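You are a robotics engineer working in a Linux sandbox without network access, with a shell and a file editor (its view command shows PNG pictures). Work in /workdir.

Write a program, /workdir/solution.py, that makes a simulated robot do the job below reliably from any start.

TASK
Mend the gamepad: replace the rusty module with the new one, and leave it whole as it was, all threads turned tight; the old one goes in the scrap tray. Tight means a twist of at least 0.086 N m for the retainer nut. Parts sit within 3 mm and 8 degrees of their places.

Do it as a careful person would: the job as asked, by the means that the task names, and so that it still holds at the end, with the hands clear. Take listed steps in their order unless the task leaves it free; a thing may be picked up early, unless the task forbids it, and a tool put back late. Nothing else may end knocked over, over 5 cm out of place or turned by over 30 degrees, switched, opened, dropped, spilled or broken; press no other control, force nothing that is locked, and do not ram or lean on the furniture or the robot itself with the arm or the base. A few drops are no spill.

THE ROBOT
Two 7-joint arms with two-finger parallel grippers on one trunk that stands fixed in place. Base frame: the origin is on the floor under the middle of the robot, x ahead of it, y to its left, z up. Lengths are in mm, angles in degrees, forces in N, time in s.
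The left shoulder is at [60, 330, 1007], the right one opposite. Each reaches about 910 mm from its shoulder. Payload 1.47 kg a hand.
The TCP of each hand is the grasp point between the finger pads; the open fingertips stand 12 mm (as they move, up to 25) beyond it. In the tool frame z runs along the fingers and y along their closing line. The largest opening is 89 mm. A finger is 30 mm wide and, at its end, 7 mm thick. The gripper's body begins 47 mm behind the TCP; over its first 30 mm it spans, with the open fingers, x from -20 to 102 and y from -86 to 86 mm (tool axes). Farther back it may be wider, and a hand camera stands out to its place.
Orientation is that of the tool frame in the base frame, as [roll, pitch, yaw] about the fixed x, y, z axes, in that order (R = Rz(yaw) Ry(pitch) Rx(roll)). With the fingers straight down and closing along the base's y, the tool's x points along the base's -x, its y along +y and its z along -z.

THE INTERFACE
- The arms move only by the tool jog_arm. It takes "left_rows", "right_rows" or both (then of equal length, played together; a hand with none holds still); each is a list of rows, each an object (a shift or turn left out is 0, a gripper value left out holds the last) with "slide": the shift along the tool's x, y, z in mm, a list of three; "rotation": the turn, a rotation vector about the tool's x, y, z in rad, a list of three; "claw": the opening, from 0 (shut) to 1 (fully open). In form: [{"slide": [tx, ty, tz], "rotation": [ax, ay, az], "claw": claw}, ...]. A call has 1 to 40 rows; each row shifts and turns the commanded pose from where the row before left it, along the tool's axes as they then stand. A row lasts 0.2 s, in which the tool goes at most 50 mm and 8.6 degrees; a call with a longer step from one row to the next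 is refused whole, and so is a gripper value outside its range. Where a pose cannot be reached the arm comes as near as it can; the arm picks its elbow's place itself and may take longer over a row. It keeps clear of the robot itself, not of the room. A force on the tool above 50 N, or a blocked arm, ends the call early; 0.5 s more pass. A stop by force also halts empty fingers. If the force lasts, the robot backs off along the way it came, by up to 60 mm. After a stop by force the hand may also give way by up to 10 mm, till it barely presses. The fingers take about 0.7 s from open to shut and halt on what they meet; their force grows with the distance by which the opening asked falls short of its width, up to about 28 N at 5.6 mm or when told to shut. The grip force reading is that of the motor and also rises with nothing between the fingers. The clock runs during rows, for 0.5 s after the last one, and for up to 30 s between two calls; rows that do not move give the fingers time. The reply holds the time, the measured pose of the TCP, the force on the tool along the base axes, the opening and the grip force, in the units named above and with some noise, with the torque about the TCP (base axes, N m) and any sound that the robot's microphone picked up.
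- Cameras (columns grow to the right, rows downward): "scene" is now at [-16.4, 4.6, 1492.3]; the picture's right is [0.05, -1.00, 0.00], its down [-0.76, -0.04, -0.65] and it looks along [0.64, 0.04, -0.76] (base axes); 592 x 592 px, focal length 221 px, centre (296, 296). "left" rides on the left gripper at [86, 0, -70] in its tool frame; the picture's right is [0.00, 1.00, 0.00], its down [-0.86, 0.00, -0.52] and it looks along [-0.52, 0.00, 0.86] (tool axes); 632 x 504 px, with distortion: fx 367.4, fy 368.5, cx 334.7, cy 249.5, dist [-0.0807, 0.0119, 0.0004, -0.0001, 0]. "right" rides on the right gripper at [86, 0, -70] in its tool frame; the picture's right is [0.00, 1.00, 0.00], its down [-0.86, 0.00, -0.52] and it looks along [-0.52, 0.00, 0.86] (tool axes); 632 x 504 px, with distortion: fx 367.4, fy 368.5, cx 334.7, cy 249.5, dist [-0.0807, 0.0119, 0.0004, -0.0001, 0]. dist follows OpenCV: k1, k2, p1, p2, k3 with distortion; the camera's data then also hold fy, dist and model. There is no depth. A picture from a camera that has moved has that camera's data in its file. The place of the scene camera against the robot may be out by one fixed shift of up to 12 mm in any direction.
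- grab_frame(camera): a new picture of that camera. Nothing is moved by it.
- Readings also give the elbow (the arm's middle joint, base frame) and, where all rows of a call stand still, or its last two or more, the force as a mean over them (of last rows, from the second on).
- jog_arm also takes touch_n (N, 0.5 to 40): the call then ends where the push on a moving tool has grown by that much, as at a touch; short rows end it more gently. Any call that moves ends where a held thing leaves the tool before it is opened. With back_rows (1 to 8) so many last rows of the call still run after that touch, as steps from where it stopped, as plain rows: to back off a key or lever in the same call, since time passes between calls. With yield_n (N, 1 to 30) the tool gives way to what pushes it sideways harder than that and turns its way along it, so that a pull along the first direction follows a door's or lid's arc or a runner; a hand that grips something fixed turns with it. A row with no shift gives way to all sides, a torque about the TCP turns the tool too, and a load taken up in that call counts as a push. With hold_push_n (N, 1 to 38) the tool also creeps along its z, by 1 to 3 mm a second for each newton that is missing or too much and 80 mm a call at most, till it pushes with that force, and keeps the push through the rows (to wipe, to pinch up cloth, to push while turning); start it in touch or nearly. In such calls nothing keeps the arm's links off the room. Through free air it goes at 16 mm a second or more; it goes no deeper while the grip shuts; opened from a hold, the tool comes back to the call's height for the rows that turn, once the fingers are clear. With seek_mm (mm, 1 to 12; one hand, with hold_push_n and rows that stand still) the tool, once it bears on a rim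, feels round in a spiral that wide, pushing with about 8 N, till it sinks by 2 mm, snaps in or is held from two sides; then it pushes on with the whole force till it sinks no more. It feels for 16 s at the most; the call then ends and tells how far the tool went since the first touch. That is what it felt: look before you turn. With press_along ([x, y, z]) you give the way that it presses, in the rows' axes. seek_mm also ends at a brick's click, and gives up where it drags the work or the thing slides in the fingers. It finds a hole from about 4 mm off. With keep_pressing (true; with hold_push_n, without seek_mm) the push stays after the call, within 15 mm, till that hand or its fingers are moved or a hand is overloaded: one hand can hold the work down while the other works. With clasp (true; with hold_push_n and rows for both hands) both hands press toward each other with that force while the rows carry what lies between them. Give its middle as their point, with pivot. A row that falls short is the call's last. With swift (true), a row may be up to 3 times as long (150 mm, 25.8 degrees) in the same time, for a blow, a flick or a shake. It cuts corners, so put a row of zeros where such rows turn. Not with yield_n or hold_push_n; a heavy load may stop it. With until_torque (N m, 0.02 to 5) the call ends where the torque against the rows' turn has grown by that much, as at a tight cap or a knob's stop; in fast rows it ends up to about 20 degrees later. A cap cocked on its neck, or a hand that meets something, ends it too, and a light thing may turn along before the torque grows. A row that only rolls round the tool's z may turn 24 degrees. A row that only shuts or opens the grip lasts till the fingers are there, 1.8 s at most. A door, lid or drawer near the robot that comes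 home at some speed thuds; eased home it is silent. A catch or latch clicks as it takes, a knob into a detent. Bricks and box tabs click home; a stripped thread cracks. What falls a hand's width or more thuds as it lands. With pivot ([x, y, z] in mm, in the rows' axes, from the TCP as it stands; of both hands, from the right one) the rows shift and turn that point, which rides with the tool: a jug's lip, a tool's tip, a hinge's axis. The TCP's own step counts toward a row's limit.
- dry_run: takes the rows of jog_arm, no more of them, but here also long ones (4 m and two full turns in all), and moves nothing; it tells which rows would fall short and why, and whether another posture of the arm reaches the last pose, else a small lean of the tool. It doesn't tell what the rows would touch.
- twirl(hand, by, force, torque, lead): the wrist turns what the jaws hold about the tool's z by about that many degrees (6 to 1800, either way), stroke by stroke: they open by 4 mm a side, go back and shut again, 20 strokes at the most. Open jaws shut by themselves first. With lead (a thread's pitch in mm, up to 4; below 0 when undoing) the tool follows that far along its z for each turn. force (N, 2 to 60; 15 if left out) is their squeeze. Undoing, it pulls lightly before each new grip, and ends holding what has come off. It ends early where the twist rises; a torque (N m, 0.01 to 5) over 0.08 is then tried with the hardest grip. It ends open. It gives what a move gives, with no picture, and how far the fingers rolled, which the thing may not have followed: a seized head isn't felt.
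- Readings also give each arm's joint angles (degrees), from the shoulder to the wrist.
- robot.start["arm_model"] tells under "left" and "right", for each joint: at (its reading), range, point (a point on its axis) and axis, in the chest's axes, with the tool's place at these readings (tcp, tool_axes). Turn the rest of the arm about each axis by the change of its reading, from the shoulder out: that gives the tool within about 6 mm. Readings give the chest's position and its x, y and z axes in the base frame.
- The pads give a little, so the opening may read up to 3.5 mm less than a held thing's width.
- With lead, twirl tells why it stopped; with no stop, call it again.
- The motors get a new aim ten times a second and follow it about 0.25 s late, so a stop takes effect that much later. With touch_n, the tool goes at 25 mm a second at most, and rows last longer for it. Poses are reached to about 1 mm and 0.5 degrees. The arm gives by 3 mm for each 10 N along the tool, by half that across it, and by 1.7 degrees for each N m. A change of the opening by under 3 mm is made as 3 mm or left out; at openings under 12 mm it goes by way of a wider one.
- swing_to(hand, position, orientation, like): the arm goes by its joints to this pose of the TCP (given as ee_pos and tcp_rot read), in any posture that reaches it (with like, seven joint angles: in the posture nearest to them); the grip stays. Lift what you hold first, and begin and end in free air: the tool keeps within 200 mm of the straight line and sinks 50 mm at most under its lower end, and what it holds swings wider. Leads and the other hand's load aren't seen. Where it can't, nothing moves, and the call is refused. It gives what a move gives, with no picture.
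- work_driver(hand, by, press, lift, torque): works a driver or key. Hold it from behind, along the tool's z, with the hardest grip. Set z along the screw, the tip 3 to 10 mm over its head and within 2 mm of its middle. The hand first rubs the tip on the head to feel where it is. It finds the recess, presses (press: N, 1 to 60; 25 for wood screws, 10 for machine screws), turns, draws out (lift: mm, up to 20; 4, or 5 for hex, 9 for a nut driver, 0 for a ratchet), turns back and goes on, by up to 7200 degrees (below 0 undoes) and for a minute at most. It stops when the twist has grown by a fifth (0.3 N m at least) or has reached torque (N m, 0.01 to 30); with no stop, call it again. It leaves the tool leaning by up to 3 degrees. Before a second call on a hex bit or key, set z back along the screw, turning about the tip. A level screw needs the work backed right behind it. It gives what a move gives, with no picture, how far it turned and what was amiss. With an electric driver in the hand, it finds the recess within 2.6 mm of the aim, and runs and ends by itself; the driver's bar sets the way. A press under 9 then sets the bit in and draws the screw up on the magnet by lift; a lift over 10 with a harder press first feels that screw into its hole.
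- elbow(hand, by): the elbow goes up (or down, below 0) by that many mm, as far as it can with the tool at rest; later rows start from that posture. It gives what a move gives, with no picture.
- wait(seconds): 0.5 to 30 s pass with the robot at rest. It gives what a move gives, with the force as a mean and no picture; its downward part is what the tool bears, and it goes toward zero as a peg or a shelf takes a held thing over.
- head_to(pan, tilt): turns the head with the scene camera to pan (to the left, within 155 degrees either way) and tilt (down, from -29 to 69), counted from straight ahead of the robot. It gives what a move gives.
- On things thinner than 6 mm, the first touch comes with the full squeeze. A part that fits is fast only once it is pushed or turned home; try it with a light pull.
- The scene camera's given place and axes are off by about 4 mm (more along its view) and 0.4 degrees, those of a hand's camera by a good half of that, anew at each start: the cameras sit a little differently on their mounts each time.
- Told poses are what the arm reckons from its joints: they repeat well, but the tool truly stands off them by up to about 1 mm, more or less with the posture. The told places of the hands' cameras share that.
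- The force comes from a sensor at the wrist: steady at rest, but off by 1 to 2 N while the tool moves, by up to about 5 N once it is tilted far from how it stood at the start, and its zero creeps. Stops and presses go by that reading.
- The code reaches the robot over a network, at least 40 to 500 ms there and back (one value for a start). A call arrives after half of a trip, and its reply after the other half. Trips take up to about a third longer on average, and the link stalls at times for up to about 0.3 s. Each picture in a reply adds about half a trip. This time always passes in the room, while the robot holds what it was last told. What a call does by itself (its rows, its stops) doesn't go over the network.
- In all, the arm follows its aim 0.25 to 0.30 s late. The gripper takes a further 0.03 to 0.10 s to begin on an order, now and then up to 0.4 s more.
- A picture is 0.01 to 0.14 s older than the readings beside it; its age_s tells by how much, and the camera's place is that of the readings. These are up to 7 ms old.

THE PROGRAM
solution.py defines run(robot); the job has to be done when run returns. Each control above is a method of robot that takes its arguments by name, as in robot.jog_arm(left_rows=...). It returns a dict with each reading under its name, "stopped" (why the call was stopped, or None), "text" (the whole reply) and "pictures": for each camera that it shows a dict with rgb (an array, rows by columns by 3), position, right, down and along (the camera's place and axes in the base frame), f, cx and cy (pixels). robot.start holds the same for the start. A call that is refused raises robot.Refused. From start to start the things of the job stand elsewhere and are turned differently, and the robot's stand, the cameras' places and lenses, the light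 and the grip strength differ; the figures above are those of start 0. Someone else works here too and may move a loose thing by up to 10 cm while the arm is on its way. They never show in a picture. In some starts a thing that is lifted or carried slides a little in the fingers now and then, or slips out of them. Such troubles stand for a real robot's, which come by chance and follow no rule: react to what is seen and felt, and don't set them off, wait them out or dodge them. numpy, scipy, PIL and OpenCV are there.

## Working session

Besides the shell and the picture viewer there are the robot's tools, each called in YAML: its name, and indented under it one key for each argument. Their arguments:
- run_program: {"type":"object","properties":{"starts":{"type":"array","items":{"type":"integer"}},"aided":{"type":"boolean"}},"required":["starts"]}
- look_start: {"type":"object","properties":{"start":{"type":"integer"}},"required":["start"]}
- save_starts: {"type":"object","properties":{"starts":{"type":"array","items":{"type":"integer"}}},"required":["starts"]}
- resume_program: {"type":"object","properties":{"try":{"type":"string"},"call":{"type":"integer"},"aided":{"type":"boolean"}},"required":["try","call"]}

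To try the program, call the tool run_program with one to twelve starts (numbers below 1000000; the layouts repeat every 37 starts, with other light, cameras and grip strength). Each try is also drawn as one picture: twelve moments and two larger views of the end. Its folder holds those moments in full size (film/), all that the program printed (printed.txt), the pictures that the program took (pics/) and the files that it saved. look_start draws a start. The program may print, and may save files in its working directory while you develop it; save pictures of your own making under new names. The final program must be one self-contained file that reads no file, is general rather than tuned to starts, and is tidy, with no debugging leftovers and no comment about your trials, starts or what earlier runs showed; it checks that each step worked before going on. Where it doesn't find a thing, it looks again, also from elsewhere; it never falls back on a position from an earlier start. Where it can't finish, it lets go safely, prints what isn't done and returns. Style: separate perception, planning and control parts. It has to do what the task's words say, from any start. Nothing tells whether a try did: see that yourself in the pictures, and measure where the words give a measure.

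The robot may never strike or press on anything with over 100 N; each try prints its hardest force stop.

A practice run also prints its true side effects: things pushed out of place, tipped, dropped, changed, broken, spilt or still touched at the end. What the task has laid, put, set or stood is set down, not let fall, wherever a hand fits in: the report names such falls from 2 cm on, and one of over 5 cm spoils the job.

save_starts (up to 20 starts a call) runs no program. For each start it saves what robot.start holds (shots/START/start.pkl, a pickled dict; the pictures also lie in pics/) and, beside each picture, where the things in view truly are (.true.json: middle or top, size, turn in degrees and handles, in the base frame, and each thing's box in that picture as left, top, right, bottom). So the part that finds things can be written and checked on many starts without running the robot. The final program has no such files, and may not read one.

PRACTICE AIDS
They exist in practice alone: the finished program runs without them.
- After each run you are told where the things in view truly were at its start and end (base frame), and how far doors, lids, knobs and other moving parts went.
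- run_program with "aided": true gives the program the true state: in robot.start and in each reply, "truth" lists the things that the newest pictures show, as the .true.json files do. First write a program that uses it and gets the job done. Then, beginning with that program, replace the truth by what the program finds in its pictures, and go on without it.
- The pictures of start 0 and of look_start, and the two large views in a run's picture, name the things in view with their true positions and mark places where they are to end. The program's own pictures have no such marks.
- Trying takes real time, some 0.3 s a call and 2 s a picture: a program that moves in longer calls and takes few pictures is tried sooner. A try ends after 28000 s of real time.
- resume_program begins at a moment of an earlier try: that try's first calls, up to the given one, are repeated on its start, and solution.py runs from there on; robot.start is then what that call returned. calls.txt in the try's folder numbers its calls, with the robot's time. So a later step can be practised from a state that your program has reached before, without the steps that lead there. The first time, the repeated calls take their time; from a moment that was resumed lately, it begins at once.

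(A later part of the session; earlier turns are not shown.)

```bash
cd /workdir && ls && wc -l src/* && cat src/a_head.py src/b_shapes.py
```

```text
__pycache__
build.py
cam.py
dev.py
kin.py
lay.py
lg.sh
mk.py
mont.py
pics
runs
shots
sl.py
sm.py
solution.py
src
src_bak_040
src_bak_045
start0
t
v
w
   86 src/a_head.py
  261 src/b_shapes.py
  530 src/c_see.py
  403 src/d_plan.py
  372 src/e_move.py
  351 src/f_job.py
 2003 total
"""Mend the gamepad: swap its rusty stick module for the new one.

The right hand does the work and carries the camera that is used; the left hand holds the pad
down while parts are pulled off. The file has four parts: the shapes of the things, perception,
planning and control; the steps of the job follow at the end. Units are mm, degrees and N.
"""
from collections import namedtuple
from copy import copy
from functools import cached_property, lru_cache, partial
from itertools import chain, islice, product

import cv2
import numpy as np
from scipy import ndimage
from scipy.optimize import differential_evolution, least_squares
from scipy.spatial.transform import Rotation

UP = np.array([0.0, 0.0, 1.0])


class Trouble(Exception):
    """A step did not work out."""


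def spin(axis, degrees):
    return Rotation.from_euler(axis, degrees, degrees=True).as_matrix()


def frame(place=(0, 0, 0), axes=None):
    pose = np.eye(4)
    pose[:3, 3] = place
    if axes is not None:
        pose[:3, :3] = axes
    return pose


def flat(x, y, z, yaw=0.0):
    return frame((x, y, z), spin('z', yaw))


def moved(pose, shift):
    return frame(shift) @ pose


def carry(pose, points):
    return np.asarray(points, float) @ pose[:3, :3].T + pose[:3, 3]


def inverse(pose):
    return np.linalg.inv(pose)


def bearing(vector):
    return np.degrees(np.arctan2(vector[1], vector[0]))


def heading(degrees):
    return np.array([np.cos(np.radians(degrees)), np.sin(np.radians(degrees)), 0.0])


def yaw_of(pose):
    return bearing(pose[:3, 0])


def tilt_of(pose):
    return np.degrees(np.arccos(np.clip(pose[2, 2], -1, 1)))


def wrap(degrees, period=360.0):
    return (degrees + period / 2) % period - period / 2


def length(vector):
    return float(np.linalg.norm(vector))


def unit(vector):
    return np.asarray(vector, float) / length(vector)


def apart(a, b):
    """Distance and angle between two poses."""
    turn = Rotation.from_matrix(a[:3, :3].T @ b[:3, :3]).magnitude()
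    return length(a[:3, 3] - b[:3, 3]), np.degrees(turn)


# ======================================================================================
# Shapes: each thing is a set of convex solids, with its origin in the middle of its foot
# ======================================================================================

# Colour, and how far it swings with the light and towards white with glare.
PAINTS = {
    'wood': ((140, 100, 64), 0.25, 25), 'teal': ((35, 135, 120), 0.25, 25),
    'black': ((38, 36, 36), 0.3, 10), 'cream': ((215, 205, 180), 0.12, 8),
    'grey': ((76, 77, 82), 0.25, 12), 'board': ((32, 95, 40), 0.25, 10),
    'steel': ((170, 168, 164), 0.25, 10), 'brass': ((195, 160, 50), 0.25, 10),
    'green': ((55, 175, 70), 0.25, 10), 'rust': ((135, 70, 38), 0.3, 10),
    'red': ((160, 18, 18), 0.25, 10), 'mirror': ((115, 90, 65), 0.5, 45),
    'shade': ((50, 34, 20), 0.35, 2), 'unsure': ((0, 0, 0), 0, 0)}
PAINT = {name: number for number, name in enumerate(PAINTS)}


def box(half_x, half_y, x=0.0, y=0.0):
    return np.array([(1, 1), (-1, 1), (-1, -1), (1, -1)]) * (half_x, half_y) + (x, y)


def disc(radius, x=0.0, y=0.0):
    angles = np.linspace(0, 2 * np.pi, 28 if radius > 5 else 16, endpoint=False)
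    return radius * np.c_[np.cos(angles), np.sin(angles)] + (x, y)


def prism(outline, low, high, side, ends=None, taper=1.0, pose=np.eye(4)):
    """A convex solid over an outline that runs anticlockwise."""
    middle = outline.mean(0)
    top = middle + (outline - middle) * taper
    ones = np.ones(len(outline))
    return (carry(pose, np.c_[outline, low * ones]), carry(pose, np.c_[top, high * ones]),
            PAINT[side], PAINT[ends or side])


def patch(outline, height, paint, pose=np.eye(4)):
    return prism(outline, height - 0.1, height + 0.05, paint, pose=pose)


class Shape:
    """Convex solids, kept as bounding planes for ray casting and as points along their edges."""

    def __init__(self, solids, spacing=1.2):
        self.solids = solids
        self.corners = np.vstack([np.vstack(solid[:2]) for solid in solids])
        self.middle = (self.corners.min(0) + self.corners.max(0)) / 2
        self.radius = np.linalg.norm(self.corners - self.middle, axis=1).max()
        planes, paints, edges, self.firsts = [], [], [], []
        for low, high, side, ends in solids:
            count, first = len(low), len(planes)
            axis = unit(np.cross(low[1] - low[0], low[2] - low[1]))
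            self.firsts.append(first)
            for i in range(count):
                j = (i + 1) % count
                normal = unit(np.cross(low[j] - low[i], high[i] - low[i]))
                planes.append((*normal, normal @ low[i]))
                edges += [(low[i], low[j], first + i, first + count),
                          (high[i], high[j], first + i, first + count + 1),
                          (low[j], high[j], first + i, first + j)]
            planes += [(*-axis, -axis @ low[0]), (*axis, axis @ high[0])]
            paints += [side] * count + [ends] * 2
        self.planes, self.paints = np.array(planes), np.array(paints)
        self.owner = np.searchsorted(self.firsts, np.arange(len(planes)), 'right') - 1
        points, tangents, faces = [], [], []
        for start, end, *pair in edges:
            count = max(1, round(length(end - start) / spacing))
            points += [start + (end - start) * (k + 0.5) / count for k in range(count)]
            tangents += [unit(end - start)] * count
            faces += [pair] * count
        self.points, self.tangents, self.faces = map(np.array, (points, tangents, faces))

    def centre(self, paint):
        """The middle of the solids that bear this paint."""
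        corners = np.vstack([np.vstack(solid[:2]) for solid in self.solids if PAINT[paint] in solid[2:]])
        return (corners.min(0) + corners.max(0)) / 2

    def cast(self, eye, rays):
        """Distance to, and paint of, what each unit ray meets first."""
        depth, paint = np.full(len(rays), np.inf), np.zeros(len(rays), int)
        offset = self.middle - eye
        near = np.flatnonzero(offset @ offset - (rays @ offset) ** 2 < self.radius ** 2)
        if len(near):
            slope = self.planes[:, :3] @ rays[near].T
            slope[np.abs(slope) < 1e-9] = 1e-9
            reach = (self.planes[:, 3] - self.planes[:, :3] @ eye)[:, None] / slope
            entries = np.where(slope < 0, reach, -np.inf)
            enter = np.maximum.reduceat(entries, self.firsts)
            leave = np.minimum.reduceat(np.where(slope > 0, reach, np.inf), self.firsts)
            enter[(enter > leave) | (enter < 0)] = np.inf
            depth[near] = enter.min(0)
            met = self.owner[:, None] == enter.argmin(0)
            paint[near] = self.paints[np.where(met, entries, -np.inf).argmax(0)]
        return depth, paint

    def contour(self, eye):
        """Edge points where the outline or a change of paint may show from the eye."""
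        facing = (self.planes[:, :3] @ eye > self.planes[:, 3])[self.faces]
        paints = self.paints[self.faces]
        shown = (facing[:, 0] != facing[:, 1]) | (facing[:, 0] & (paints[:, 0] != paints[:, 1]))
        return self.points[shown], self.tangents[shown]


# The gamepad's own axes: x to its right, y to its back, z up from the bench.
HALF_OUTLINE = np.array([
    (31, -11), (35, -11.5), (38, -13), (41, -16.5), (52.5, -37.3), (55.5, -41.6), (59, -44.1), (63, -45.5),
    (67.5, -45.5), (72, -44.3), (75.7, -42.1), (79.4, -38.9), (82.3, -34.4), (83.4, -29), (82.5, -20),
    (75.9, 25.5), (74.9, 31), (73.2, 35.9), (70, 40.6), (65.8, 44.1), (61, 46.2), (55, 47)])


def casing(inset, low, high, side, ends):
    """The gamepad's outline, split into convex solids."""
    def mirrored(points):
        return points[::-1] * (-1, 1)

    ahead = np.gradient(HALF_OUTLINE, axis=0)
    half = HALF_OUTLINE - inset * ahead[:, ::-1] * (1, -1) / np.linalg.norm(ahead, axis=1, keepdims=True)
    pieces = [half[3:]] + [half[[k, k + 1, -1]] for k in range(3)]
    pieces += [mirrored(piece) for piece in pieces] + [np.vstack([half[[0, -1]], mirrored(half[[0, -1]])])]
    return [prism(piece, low, high, side, ends) for piece in pieces]


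def module(metal, lid, mark, lying=False):
    """A stick module; its metal sides mirror the bench, but for the one that faces up when it lies."""
    sides = [frame(axes=spin('xz', (90, turn))) for turn in (0, 90, 180, 270)]
    return Shape([prism(box(10, 10), 0, 14, metal, lid), patch(disc(7.4), 14, mark),
                  *[patch(box(10, 7, 0, 7), 10, lid, side) for side in sides[3:] if lying],
                  *[patch(box(6, 3.5, 0, 7.5), 10.05, mark, side) for side in sides],
                  prism(disc(2.5), 14, 38.5, 'black'), prism(disc(2.5), 38.5, 40, 'black', taper=0.5)], 0.8)


BODY = Shape([
    *casing(0.6, 2.9, 12.2, 'black', 'black'), prism(box(62, 22, 0, 17), 12.2, 14.4, 'unsure', 'board'),
    prism(box(30, 1, 0, 42), 12, 17, 'black'), prism(box(14, 1, 0, -6.5), 12, 17, 'black'),
    prism(box(12, 2.5, 45, 46), 4, 12, 'unsure'), prism(box(12, 2.5, -45, 46), 4, 12, 'unsure'),
    prism(disc(3.2, -55, 28), 14, 52, 'unsure'), prism(disc(3.6, 0, 9), 14, 40, 'unsure'),
    *[prism(box(9, 1.2, 0, 11.6), 14, 17.3, 'grey', pose=flat(x, 9, 0, turn))
      for x in (-30, 30) for turn in (0, 90, 180, 270)]])
SHELL = Shape([
    *casing(0, 0, 32, 'teal', 'teal'),
    *[prism(disc(3.9, 55 + x, 28 + y), 32, 33.5, 'cream') for x, y in ((9, 0), (-9, 0), (0, 9), (0, -9))],
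    *[prism(box(3.75, 1.8, x, 33), 32, 32.75, 'black') for x in (-12, 12)],
    *[patch(disc(6, x, 9), 32, 'black') for x in (-30, 30)], patch(disc(3.5, -55, 28), 32, 'unsure')])
CAP = Shape([prism(disc(11), 0, 1.6, 'black'), prism(disc(5.5), 1.6, 11.4, 'black'),
             prism(disc(9.45), 11.4, 16.4, 'black')], 0.8)
CROSS = Shape([prism(box(11.3, 3.9), 0, 10, 'grey'), prism(box(3.9, 11.3), 0, 10, 'grey')], 0.8)
NUT = Shape([prism(disc(8.5), 0, 10, 'brass'), patch(disc(2.6), 10, 'unsure')], 0.8)
BAR = Shape([prism(box(41, 9), 0, 4, 'unsure', 'steel'), *[patch(disc(3, x, 0), 4, 'unsure') for x in (-30, 0, 30)]])
SOUND_MODULE, RUSTY_MODULE = module('mirror', 'steel', 'green'), module('unsure', 'rust', 'rust')
LYING_MODULE = module('mirror', 'steel', 'green', lying=True)
TRAY = Shape([prism(box(54, 39), 0, 4, 'red'),
              *[prism(box(55, 2.5, 0, y), 0, 22, 'red') for y in (-37.5, 37.5)],
              *[prism(box(2.5, 40, x, 0), 0, 22, 'red') for x in (-52.5, 52.5)]], 2.5)

# For each thing: its shape, the paint that gives it away, and the turn after which it looks the same.
KINDS = {'pad': (BODY, 'teal', 360), 'tray': (TRAY, 'red', 180), 'shell': (SHELL, 'teal', 360),
         'cap': (CAP, 'black', 0), 'cross': (CROSS, 'grey', 90), 'nut': (NUT, 'brass', 0),
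         'bar': (BAR, 'steel', 180), 'module': (SOUND_MODULE, 'green', 90), 'old module': (RUSTY_MODULE, 'rust', 90)}
SEATS = {'left module': flat(-30, 9, 14), 'right module': flat(30, 9, 14), 'bar': flat(0, 9, 28),
         'nut': flat(0, 9, 32), 'shell': flat(0, 0, 14), 'cross': flat(-55, 28, 46.2),
         'left cap': flat(-30, 9, 46.4), 'right cap': flat(30, 9, 46.4)}
# How far above its seat a part has to be before it can go in, and how proud it may stand once it has found the way.
ENTRIES = {'module': 3.3, 'bar': 26, 'nut': 8, 'shell': 10, 'cross': 6, 'cap': 7.6}
PROUD = {'module': 2.4, 'bar': 2, 'nut': 6.5, 'shell': 4, 'cross': 4, 'cap': 5}
ON_ITS_SIDE = frame((-20, 0, 10), spin('y', 90))


def kind(name):
    return name if name in KINDS else name.split()[-1]


def turns(name):
    """The turns about its upright that leave a thing looking the same."""
    return [flat(0, 0, 0, turn) for turn in range(0, 360, KINDS[kind(name)][2] or 30)]


def overturned(shape, pose):
    return pose @ frame(2 * shape.middle * UP, spin('x', 180))


def resting(shape, axes):
    """The pose with these axes that has a shape resting on the level 0, its middle over the origin."""
    return frame((*-(axes @ shape.middle)[:2], -(shape.corners @ axes[2]).min()), axes)


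@lru_cache
def assembly(parts):
    """The gamepad with these (seat, name) parts in it, less what the shell hides."""
    solids = list(BODY.solids)
    for seat, name in parts:
        solids += [(carry(SEATS[seat], low), carry(SEATS[seat], high), *paints)
                   for low, high, *paints in KINDS[kind(name)][0].solids]
    if 'shell' in dict(parts):
        solids = [solid for solid in solids if not 14 < solid[1][:, 2].max() < 45]
    return Shape(solids, 1.6)


def hand_boxes(opening):
    """The hand as boxes (pose in the tool frame, half sizes); the fingers come first."""
    def between(low, high):
        return frame(np.add(low, high) / 2), np.abs(np.subtract(high, low)) / 2

    half, tip = opening / 2, fingertip(opening)
    boxes = []
    for sign in (1, -1):
        boxes += [between((-15.5, sign * half, tip - 42), (15.5, sign * (half + 6.5), tip)),
                  between((-10, sign * half, tip - 42), (10, sign * (half + 13), tip - 8)),
                  between((-13, sign * max(half - 8, 0), -50), (13, sign * (half + 14), tip - 40)),
                  (frame((0, sign * (half + 28.5), tip - 56), spin('x', -sign * 33.7)), np.array([13, 26.5, 7]))]
    return boxes + [between(*corners) for corners in (
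        ((-25, -50, -80), (30, 50, -43)), ((-38, -50, -190), (38, 50, -80)), ((-58, -20, -120), (-33, 20, -82)),
        ((74, -13, -97), (110, 13, -65)), ((36, -5, -124), (80, 5, -88)), ((-45, -45, -290), (45, 45, -190)))]


def fingertip(opening):
    """How far the fingertips stand beyond the TCP."""
    return np.interp(opening, (0, 20, 40, 55, 70, 89), (24.9, 25.7, 24.6, 22.6, 19.2, 12.7))


@lru_cache
def hand_shape(opening, count=None):
    return Shape([prism(box(x, y), -z, z, 'unsure', pose=pose) for pose, (x, y, z) in hand_boxes(opening)[:count]], 50)


@lru_cache
def hand_points(opening):
    """Points all over the hand, closer together on the fingers."""
    clouds = []
    for pose, half in hand_boxes(opening):
        spacing = 10 if pose[2, 3] > -45 else 22
        grid = np.stack(np.meshgrid(*[np.linspace(-h, h, int(2 * h / spacing) + 2) for h in half]), -1).reshape(-1, 3)
        clouds.append(carry(pose, grid[(np.abs(grid) > half - 0.01).any(1)]))
    return np.vstack(clouds)


def arm_joints(pose, shoulder, elbow=None):
    """Where the hand's root, the wrist and the elbow are; an elbow that is not given is taken to point up."""
    root, axis = carry(pose, -247 * UP), pose[:3, 2]
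    wrist, bend = root, elbow
    for _ in range(3):
        if elbow is None:
            way, span = unit(shoulder - wrist), np.clip(length(shoulder - wrist), 100, 648)
            along = (span ** 2 + 351 ** 2 - 298 ** 2) / (2 * span)
            bend = wrist + along * way + np.sqrt(351 ** 2 - along ** 2) * unit(UP - way[2] * way)
        wrist = root + 76 * unit(bend - root - axis * (axis @ (bend - root)) + 1e-6)
    return root, wrist, bend


def forearm_gap(joints, others):
    """The least distance between the middle lines of two forearms."""
    a, b = (np.vstack([np.linspace(start, end, 12) for start, end in zip(arm, arm[1:])]) for arm in (joints, others))
    return np.linalg.norm(a[:, None] - b, axis=2).min()


BALL = np.vstack([np.c_[disc(1) * np.sqrt(1 - z * z), np.full(16, z)] for z in (-0.95, -0.6, 0, 0.6, 0.95)])


def arm_points(pose, opening, shoulder, elbow=None):
    """Points over a hand at a pose, and over the links of its arm."""
    joints = [*arm_joints(pose, shoulder, elbow), shoulder]
    links = [(np.linspace(start, end, count)[:, None] + radius * BALL).reshape(-1, 3)
             for start, end, count, radius in zip(joints, joints[1:], (3, 12, 6), (55, 80, 70))]
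    return np.vstack([carry(pose, hand_points(round(opening))), *links])
```

```bash
cd /workdir && cat src/d_plan.py
```

```text
# ======================================================================================
# Planning
# ======================================================================================

WIDEST, HOVER = 89.0, 50.0
DOWN = np.diag([-1.0, 1.0, -1.0])
CAMERA = frame((86, 0, -70), spin('y', -31.2) @ spin('z', 90))

# A way to take a thing: the hand's pose in the thing's axes, its opening before, the width it then reads,
# how the thing can be set down with it, what speaks against it, and by how much the width may be off.
Grip = namedtuple('Grip', 'pose opening width rest cost play', defaults=(np.eye(4), 0.0, 3.5))


def hand_axes(side, tilt=0.0, roll=0.0):
    """Axes of a hand whose wrist leans to the bearing `side`; without roll its camera is there too."""
    return spin('z', side + 180) @ spin('y', -tilt) @ DOWN @ spin('z', roll)


def upright(x, y, z, look):
    """A hand that points straight down, with its camera looking towards the bearing `look`."""
    return frame((x, y, z), hand_axes(look + 180))


def leaning(point, side, tilt, roll=0.0, opening=0.0):
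    """A leaning hand whose fingertips are lowest at the point."""
    axes = hand_axes(side, tilt, roll)
    corners = np.c_[box(15.5, opening / 2 + 6.5), np.full(4, fingertip(opening))] @ axes.T
    return frame(point - corners[corners[:, 2] < corners[:, 2].min() + 0.3].mean(0), axes)


GRIPS = {'left cap': Grip(upright(0, 0, 31.5, 320), 30, 18.9), 'right cap': Grip(upright(0, 0, 31.5, 218), 30, 18.9),
         'cross': Grip(upright(0, 0, 27.5, 315), 32, 21),
         'shell': Grip(leaning((6, 18, 5.6), 0, 27, 180, 58.5), 72, 58.5),
         'nut': Grip(upright(0, 0, 27.5, 180), 24, 16), 'bar': Grip(upright(0, 0, 26.2, 180), 28, 18),
         'module': Grip(upright(0, 0, 31, 180), 29, 20)}

# Ways for the left hand to bear on the pad, clear of the right hand that pulls a part.
ON_SHELL = [leaning((0, -6, 46), side, 63, -90) for side in (267, 262, 272)]
ON_STICK = [frame((-30, 9, 54), hand_axes(side, 75, 180)) @ frame((15.5, 0, -17)) for side in (225, 215, 205, 195, 235)]
HOLDS = {'left cap': ON_SHELL, 'right cap': ON_SHELL, 'cross': ON_SHELL, 'shell': ON_STICK, 'right module': ON_STICK,
         'left module': [leaning((-69, -26, 12.2), side, 55, -90) for side in (245, 235, 220, 205, 190)]}


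def grip_for(name):
    return GRIPS.get(name) or GRIPS[name.split()[-1]]


def thumb_for(seat):
    """The shut hand on top of a part, to press it home."""
    if seat == 'shell':
        return Grip(upright(0, 9, 32 + fingertip(0), 180), 0, 0)
    top = KINDS[kind(seat)][0].corners[:, 2].max()
    return Grip(frame((top + fingertip(0)) * UP, grip_for(seat).pose[:3, :3]), 0, 0)


def stances():
    """Every (pose in the pad's axes, opening) that the right hand takes up to work on the pad."""
    return ([(SEATS[seat] @ grip_for(seat).pose, grip_for(seat).opening) for seat in SEATS]
            + [(SEATS['nut'] @ upright(0, 0, 28, look), 24) for look in (240, 300, 360)])


def wrist_roll(pose, shoulder):
    """Roll of the hand from 0 to 360; the wrist's stop lies where the camera faces the shoulder."""
    return -bearing(carry(inverse(pose), shoulder)) % 360


def slack(pose, shoulder):
    """How much farther the arm could stretch than it has to for this pose."""
    x, y, z = carry(inverse(pose), shoulder)
    return 640 - np.hypot(np.hypot(x, y) - 76, z + 247)


def sideways(pose, shoulder):
    """By how much a leaning hand points to the left of its arm."""
    return wrap(bearing(-pose[:3, 2]) - bearing(shoulder - carry(pose, -247 * UP)))


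def wrist_is_free(pose, shoulder, side):
    """Whether the wrist keeps off its stops; a flat hand in line with its arm would force the elbow down."""
    if side == 'right':
        return abs(wrist_roll(pose, shoulder) - 180) < 150
    return not -18 < sideways(pose, shoulder) < 28


def glide(start, goal, roll, stride):
    """Poses along a straight line, with about that much roll on the way; also the exact roll."""
    turn = start[:3, :3].T @ goal[:3, :3]
    axis = np.cross(UP, turn[:, 2])
    tilt = np.arctan2(length(axis), turn[2, 2])
    swing = axis / (length(axis) + 1e-12) * tilt
    twist = roll + wrap(yaw_of(Rotation.from_rotvec(-swing).as_matrix() @ turn) - roll)
    shift = goal[:3, 3] - start[:3, 3]
    count = int(np.ceil(max(length(shift) / stride, np.hypot(np.degrees(tilt), twist) / 8.4, 1)))
    shares = np.arange(1, count + 1) / count
    return [frame(start[:3, 3] + share * shift,
                  start[:3, :3] @ Rotation.from_rotvec(share * swing).as_matrix() @ spin('z', share * twist))
            for share in shares], twist


def path(start, goals, stride, shoulder, joint=None):
    """Poses through the goals, a row apart; given the last joint's angle, they roll the way that it allows."""
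    poses = [start]
    for goal in goals:
        ahead = 0.0
        if joint is not None:
            roll = joint + 175 + wrap(wrist_roll(poses[-1], shoulder) - joint - 175)
            ahead = wrist_roll(goal, shoulder) - roll
            if abs(joint + wrap(ahead)) < 165:
                ahead = wrap(ahead)
        legs, twist = glide(poses[-1], goal, ahead, stride)
        poses += legs + legs[-1:]
        joint = None if joint is None else joint + twist
    return poses


class Space:
    """The heights that a hand and its load have to clear."""

    def __init__(self, scene, but=(), cloud=np.empty((0, 3)), margin=10, floor=-4):
        self.margin, self.zoom = margin, 4 if 0 < margin < CELL else 1
        leaflets = np.kron(grown(scene.heights, 12), np.ones((self.zoom,) * 2, np.float32)) - 4
        heights = np.full_like(leaflets, floor)
        solids = [carry(pose, np.vstack(solid[:2])) for shape, pose in scene.things(*but) for solid in shape.solids]
        for points in sorted(solids, key=lambda points: points[:, 2].max()):
            outline = cv2.convexHull(np.c_[cells(points, self.zoom)[::-1]].astype(np.int32))
            cv2.fillConvexPoly(heights, outline, max(floor, points[:, 2].max() - scene.top + 1 + margin / 2))
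        np.maximum.at(heights, cells(cloud, self.zoom), cloud[:, 2] - scene.top + 11)
        self.heights = scene.top + grown(np.maximum(heights, leaflets), margin * self.zoom)

    def rise(self, points):
        """How far the points have to go up to be clear."""
        return (self.heights[cells(points, self.zoom)] - points[:, 2]).max()

    def clears(self, points):
        return self.rise(points) < 0.1

    def route(self, start, goal, shoulder, between, cloud):
        """Stations up, across and down, as low and as straight as is clear and within reach.

        `between` gives the poses along a list of stations, and `cloud` the points that move with a pose."""
        least = min(5.0, slack(start, shoulder), slack(goal, shoulder)) - 2

        def lifted(pose, height):
            poses = (moved(pose, rise * UP) for rise in np.arange(height - pose[2, 3], 0, -15))
            return next((high for high in poses if slack(high, shoulder) > least), pose)

        for extra, inwards in sorted(product(range(0, 420, 15), (0, 70, 140, 210)), key=sum):
            ends = [lifted(pose, min(start[2, 3], goal[2, 3]) + extra) for pose in (start, goal)]
            inner = [moved(pose, inwards * heading(bearing(shoulder - pose[:3, 3]))) for pose in ends if inwards]
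            way = [ends[0], *inner, ends[1]]
            if all(least < slack(pose, shoulder) < 440 and self.clears(cloud(pose)) for pose in between(way)):
                return [pose for pose in way if pose is not start and pose is not goal] + [goal]
        return None


class Planner:
    """Chooses grips and places, and keeps free the room that later steps need."""

    MARGINS = (13, 9, 5)

    def __init__(self, scene, shoulders):
        self.scene, self.shoulders, self.claims = scene, shoulders, {}
        self.to_pull = set(HOLDS)

    def suits(self, pose, opening, space, side='right', spare=15):
        """Whether a hand can stand at the pose and come down to it."""
        shoulder = self.shoulders[side]
        return (spare < min(slack(pose, shoulder), slack(moved(pose, 70 * UP), shoulder)) < 380
                and wrist_is_free(pose, shoulder, side) and space.clears(arm_points(pose, opening, shoulder)))

    def spaces(self, *but):
        """The room round the things, with ever smaller margins."""
        return (Space(self.scene, but, margin=margin) for margin in self.MARGINS)

    def arms_keep_apart(self, right, left, margin):
        joints = arm_joints(right, self.shoulders['right']), arm_joints(left, self.shoulders['left'])
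        return forearm_gap(*joints) > 155 + 3 * margin

    def hold(self, seat, pad, spaces, spare=8):
        """The first way of holding the pad at this pose that suits, or None."""
        return next((hold for space in spaces for hold in HOLDS[seat]
                     if self.suits(pad @ hold, 0, space, 'left', spare)
                     and self.arms_keep_apart(pad @ SEATS[seat] @ grip_for(seat).pose, pad @ hold, space.margin)), None)

    def gateway(self, pose):
        """The left hand above a pose and turned well aside; by way of it the wrist bends without flipping over."""
        shoulder, root, space = self.shoulders['left'], carry(pose, -247 * UP), Space(self.scene, margin=18, floor=50)
        aside = sideways(pose, shoulder)
        turned = flat(*root, np.sign(aside) * max(0, 60 - abs(aside))) @ moved(pose, -root)
        poses = [moved(turned, rise * UP) for rise in range(60, 300, 20)]
        return next((high for high in poses if space.clears(arm_points(high, 0, shoulder))), poses[-1])

    def workable(self, pad, space, spare=8):
        return (all(self.suits(pad @ pose, opening, space, 'right', spare) for pose, opening in stances())
                and all(self.hold(seat, pad, [space], spare) is not None for seat in self.to_pull))

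    def places(self, name, rests, margin, price, claims=(), but=()):
        """Poses for a thing on free bench, cheapest first; `rests` lists (cost, pose over the origin)."""
        scene, shape = self.scene, self.scene.shape(name)
        inland = CELL * ndimage.distance_transform_edt(scene.extent)
        free = scene.bare & (inland > 14) & (Space(scene, [name, *but], margin=0).heights < scene.top - 3)
        height = carry(rests[0][1], shape.corners)[:, 2].max()
        for cloud in claims:
            free[cells(cloud[cloud[:, 2] < scene.top + height + 15])] = False
        room = CELL * ndimage.distance_transform_edt(free)
        spots = np.argwhere(room[::2, ::2] > margin) * 2 * CELL + CORNER
        found = []
        for cost, rest in rests:
            outline = carry(rest, shape.points[::1 + len(shape.points) // 150])[:, :2]
            fitting = spots[room[cells(spots[:, None] + outline)].min(1) > margin]
            risks = 3 * np.maximum(0, 60 - inland[cells(fitting[:, None] + outline)].min(1))
            found += [(cost + risk + price(spot), spot, rest) for spot, risk in zip(fitting, risks)]
        return (moved(rest, (*spot, scene.top)) for _, spot, rest in sorted(found, key=lambda place: place[0]))

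    def work_pose(self, *but):
        """A place and turn of the pad where both hands can get at it, with its front to the robot."""
        now = self.scene.pose('pad')
        facing = wrap(bearing(-now[:2, 3]) - 270)
        rests = [(3 * abs(turn), flat(0, 0, 0, facing + turn)) for turn in range(-20, 61, 5)]

        def price(spot):
            return 0.3 * length(spot - now[:2, 3]) + abs(length(spot - self.shoulders['right'][:2]) - 560)

        for margin, space in zip(self.MARGINS, self.spaces('pad', *but)):
            for pose in self.places('pad', rests, margin + 5, price, but=but):
                if self.workable(pose, space, 8 + margin):
                    return pose
        raise Trouble('there is no room to work on the pad')

    def claim_work(self, pad):
        """Keep the room free that the pad at this pose, and the hands on it, will still need."""
        spaces = list(self.spaces('pad', 'new module'))
        holds = [self.hold(seat, pad, spaces) for seat in self.to_pull]
        hands = stances() + [(hold, 0) for hold in holds if hold is not None]
        self.claims['pad'] = np.vstack([carry(pad, BODY.points)]
                                       + [carry(pad @ pose, hand_points(opening)) for pose, opening in hands])

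    def reserve(self, pad):
        """Before the pad goes to this pose, keep room for the work on it and for its two big parts."""
        later = Planner(copy(self.scene), self.shoulders)
        later.scene.loose = {'pad': pad, 'tray': self.scene.pose('tray')}
        for name, seats in (('bar', {'left module', 'right module'}), ('shell', set(HOLDS) - {'left cap', 'right cap', 'cross'})):
            later.to_pull = seats
            later.claim_work(pad)
            later.claim(name, later.parking(name, grip_for(name)))
        self.claims = later.claims
        self.claim_work(pad)

    def viewpoints(self, point):
        """Poses from which the hand's camera sees a point from all round, leaning as little as may be."""
        side, space = bearing(self.shoulders['right'] - point), Space(self.scene, margin=18)
        for roll, distance in ((70, 120), (125, 210), (180, 120), (235, 120), (290, 210)):
            poses = (frame(point, hand_axes(side, tilt, roll)) @ frame(-distance * UP) for tilt in range(0, 50, 8))
            yield from islice((pose for pose in poses if self.suits(pose, WIDEST, space)), 1)

    def bare_spot(self):
        """A pose for the shut hand with its fingertips on free bench."""
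        touch = Grip(upright(0, 0, fingertip(0), 180), 0, 0)
        return self.parking('nut', touch) @ touch.pose

    def claim(self, name, pose):
        """Keep a part's place free, and the room for the hand that will come back for it."""
        grip = grip_for(name)
        self.claims[name] = np.vstack([carry(pose @ grip.pose, hand_points(grip.opening)),
                                       carry(pose, KINDS[kind(name)][0].points)])

    def parking(self, name, grip, holder=None):
        """A free place near the pad where this grip can set the thing down, and where it can be taken again."""
        pad, shoulder = self.scene.pose('pad')[:2, 3], self.shoulders['right'][:2]
        rest, next_grips = grip.rest, grips_after(name, grip.rest)
        yaw = bearing(self.scene.pose(name)[:3, :3] @ rest[0, :3])
        rests = [(0.5 * abs(turn), flat(0, 0, 0, yaw + turn) @ rest) for turn in range(-180, 180, 20)]
        cloud = np.empty((0, 3)) if holder is None else arm_points(holder, 0, self.shoulders['left'])
        claims = [points for owner, points in self.claims.items() if owner != name] + [cloud * (1, 1, 0)]

        def price(spot):
            return length(spot - pad) + abs(length(spot - shoulder) - (740 if name == 'shell' else 540))

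        for margin in self.MARGINS:
            space = Space(self.scene, [name], np.vstack([cloud + 22 * heading(turn) for turn in (0, 120, 240)]), margin)
            for pose in self.places(name, rests, margin + 5, price, claims):
                if ((holder is None or self.arms_keep_apart(pose @ grip.pose, holder, margin + 2))
                        and all(any(self.suits(pose @ one.pose, one.opening, space, spare=15 + margin) for one in grips)
                                for grips in ([grip], next_grips))):
                    return pose
        raise Trouble(f'there is no room to set the {name} down')

    def choose(self, name, grips, hand):
        """The grip that suits with most room, least lean and least roll from where the hand is."""
        pose, shoulder = self.scene.pose(name), self.shoulders['right']

        def cost(option):
            grip, space = option
            roll = abs(wrist_roll(pose @ grip.pose, shoulder) - wrist_roll(hand, shoulder))
            return grip.cost - tilt_of(pose @ grip.pose) + 0.1 * roll - 8 * space.margin

        spaces = [*self.spaces(name), Space(self.scene, [name], margin=2)]
        for grip, space in sorted(product(grips, spaces), key=cost):
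            if self.suits(pose @ grip.pose, grip.opening, space, spare=-6 if space is spaces[-1] else 3 + space.margin):
                return grip
        raise Trouble(f'no grip suits the {name}')

    def rescue_grips(self, name):
        if name == 'shell':
            return standing_grips(name)
        pose, space = self.scene.pose(name), Space(self.scene, [name], margin=2, floor=0.6)
        return any_grips(name, pose, space.rise) + far_grips(name, pose, self.shoulders['right'])

    def is_ready(self, name):
        """Whether a part stands on the bench, in nothing's way and where a usual grip suits."""
        scene, space, under = self.scene, Space(self.scene, [name], margin=5), np.zeros(CELLS)
        points = carry(scene.pose(name), scene.shape(name).points)
        under[cells(points)] = points[:, 2].max() + 10
        under = grown(under, 4)
        return (scene.stands(name)
                and all((cloud[:, 2] > under[cells(cloud)]).all() for owner, cloud in self.claims.items() if owner != name)
                and any(self.suits(scene.pose(name) @ grip.pose, grip.opening, space) for grip in standing_grips(name)))

    def drop_point(self, grip):
        """A pose for the old module on the floor of the tray, leaning no more than the reach asks for."""
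        tray, shoulder = self.scene.pose('tray'), self.shoulders['right']
        space = Space(self.scene, ['tray', 'old module'])
        for tilt in (0, 8, 16, 24):
            for x, turn in ((x, turn) for x in (0, -14, 14) for turn in (90, 270, 0, 180)):
                lean = Rotation.from_rotvec(np.radians(tilt) * heading(bearing(shoulder - tray[:3, 3]) + 90))
                pose = tray @ flat(x, 0, 4 + tilt / 4, turn)
                pose[:3, :3] = lean.as_matrix() @ pose[:3, :3]
                if self.suits(pose @ grip.pose, grip.opening, space):
                    return pose
        raise Trouble('the tray is out of reach')


def standing_grips(name, height=0.0):
    """Grips on a thing that stands on the bench, the usual one first."""
    usual = grip_for('shell' if name == 'pad' else name)
    if name in ('pad', 'shell'):
        poses = [usual.pose, leaning((-6, 18, 5.6), 180, 27, 180, 58.5), upright(0, 18, 36, 0), upright(0, 18, 36, 180)]
    else:
        poses = [turn @ usual.pose for turn in turns(name)]
    return [usual._replace(pose=moved(pose, height * UP), cost=50 * (pose is not poses[0])) for pose in poses]


def hand_reach(pose, opening, slope):
    """Points over the hand, sunk the more the farther back they are, so that only the fingertips may come close."""
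    points = hand_points(round(opening))
    return carry(pose, points) + slope * (points[:, 2:] - fingertip(opening)) * UP


def righted(shape, hand, opening, now):
    """The rest in which a hand can set a part down, and what speaks against it.

    That is upright, else tilted so little that it sinks onto its foot, else on its side, else as it lies now."""
    axis = unit(np.cross(UP, hand[:3, 2]) + 1e-9)
    safe = np.degrees(np.arctan2(*np.ptp(shape.corners, axis=0)[1:])) - 8
    for tilt in [0] + [tilt for tilt in (25, 50, 90) if not safe < tilt < 90 and tilt < tilt_of(now) - 20]:
        rest = resting(shape, Rotation.from_rotvec(np.radians(tilt) * axis).as_matrix())
        fall = max(0.0, -hand_reach(rest @ hand, opening, 0.2)[:, 2].min())
        if fall < 8:
            return moved(rest, fall * UP), 1.5 * tilt + 3 * fall + 50 * abs((rest @ hand)[2, 1])
    return resting(shape, now[:3, :3]), 1.5 * tilt_of(now) + 30


def any_grips(name, pose, rise):
    """Grips across the faces of a part in any attitude; `rise` tells how far points have to go up to be clear."""
    shape = KINDS[kind(name)][0]
    points, lines = carry(pose, shape.points), shape.planes[:shape.firsts[1], :3] @ pose[:3, :3].T
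    middle = np.r_[points.mean(0)[:2], max(points[:, 2].min(), points[:, 2].mean() - 12)]

    def grip_at(line, pitch, offset):
        down, width = unit(line[2] * line - UP), np.ptp(points @ line)
        axes, tip = np.c_[np.cross(line, down), line, down] @ spin('y', pitch), fingertip(width)
        hand = frame(middle + offset * np.cross(line, down) - axes @ (-15.5 * np.sign(axes[2, 0]) * bool(pitch), 0, tip), axes)
        hand = moved(hand, line * (np.mean([(points @ line).min(), (points @ line).max()]) - hand[:3, 3] @ line))
        hand = moved(hand, max(0, *(rise(hand_reach(hand, opening, 0.11)) for opening in (width, width + 10))) * UP)
        x, y, z = carry(inverse(hand), points).T
        depth = np.minimum(tip - z, 15.5 - np.abs(x))
        hold = min(depth[side * y > width / 2 - 2.5].max(initial=0) for side in (1, -1))
        if hold < 3 or width > 60:
            return None
        rest, cost = righted(shape, inverse(pose) @ hand, width + 10, pose)
        return Grip(inverse(pose) @ hand, width + 10, width, rest, cost + width + 0.5 * abs(offset) - 4 * min(hold, 9))

    offsets = np.arange(-2 * round(shape.radius / 2), shape.radius, 2)
    fans = ([grip_at(line, pitch, offset) for offset in offsets]
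            for line in lines[np.abs(lines[:, 2]) < 0.72] for pitch in (0, 20, -20, 35, -35, 55, 62))
    return [min(filter(None, fan), key=lambda grip: grip.cost) for fan in fans if any(fan)]


def far_grips(name, pose, shoulder):
    """Grips with the whole arm in line, for a part at the end of its reach; it turns in the fingers as they shut."""
    shape = KINDS[kind(name)][0]
    points = carry(pose, shape.points)
    foot, side = np.r_[points.mean(0)[:2], points[:, 2].min() + 1.5], bearing(shoulder - points.mean(0))
    return [Grip(inverse(pose) @ leaning(foot + short * heading(side), side, tilt, 180, 20), 62, 25,
                 resting(shape, pose[:3, :3]), 400 + 10 * short, 22) for tilt in (55, 62) for short in (0, 4, 8)]


def grips_after(name, rest):
    """The grips by which a part will be taken again once it has been set down in this rest."""
    if tilt_of(rest) < 60:
        return [grip._replace(pose=inverse(rest) @ grip.pose) for grip in standing_grips(name)]
    grips = any_grips(name, rest, lambda points: 0.6 - points[:, 2].min())
    return [grip for grip in grips if grip.cost < min(other.cost for other in grips) + 30]
```

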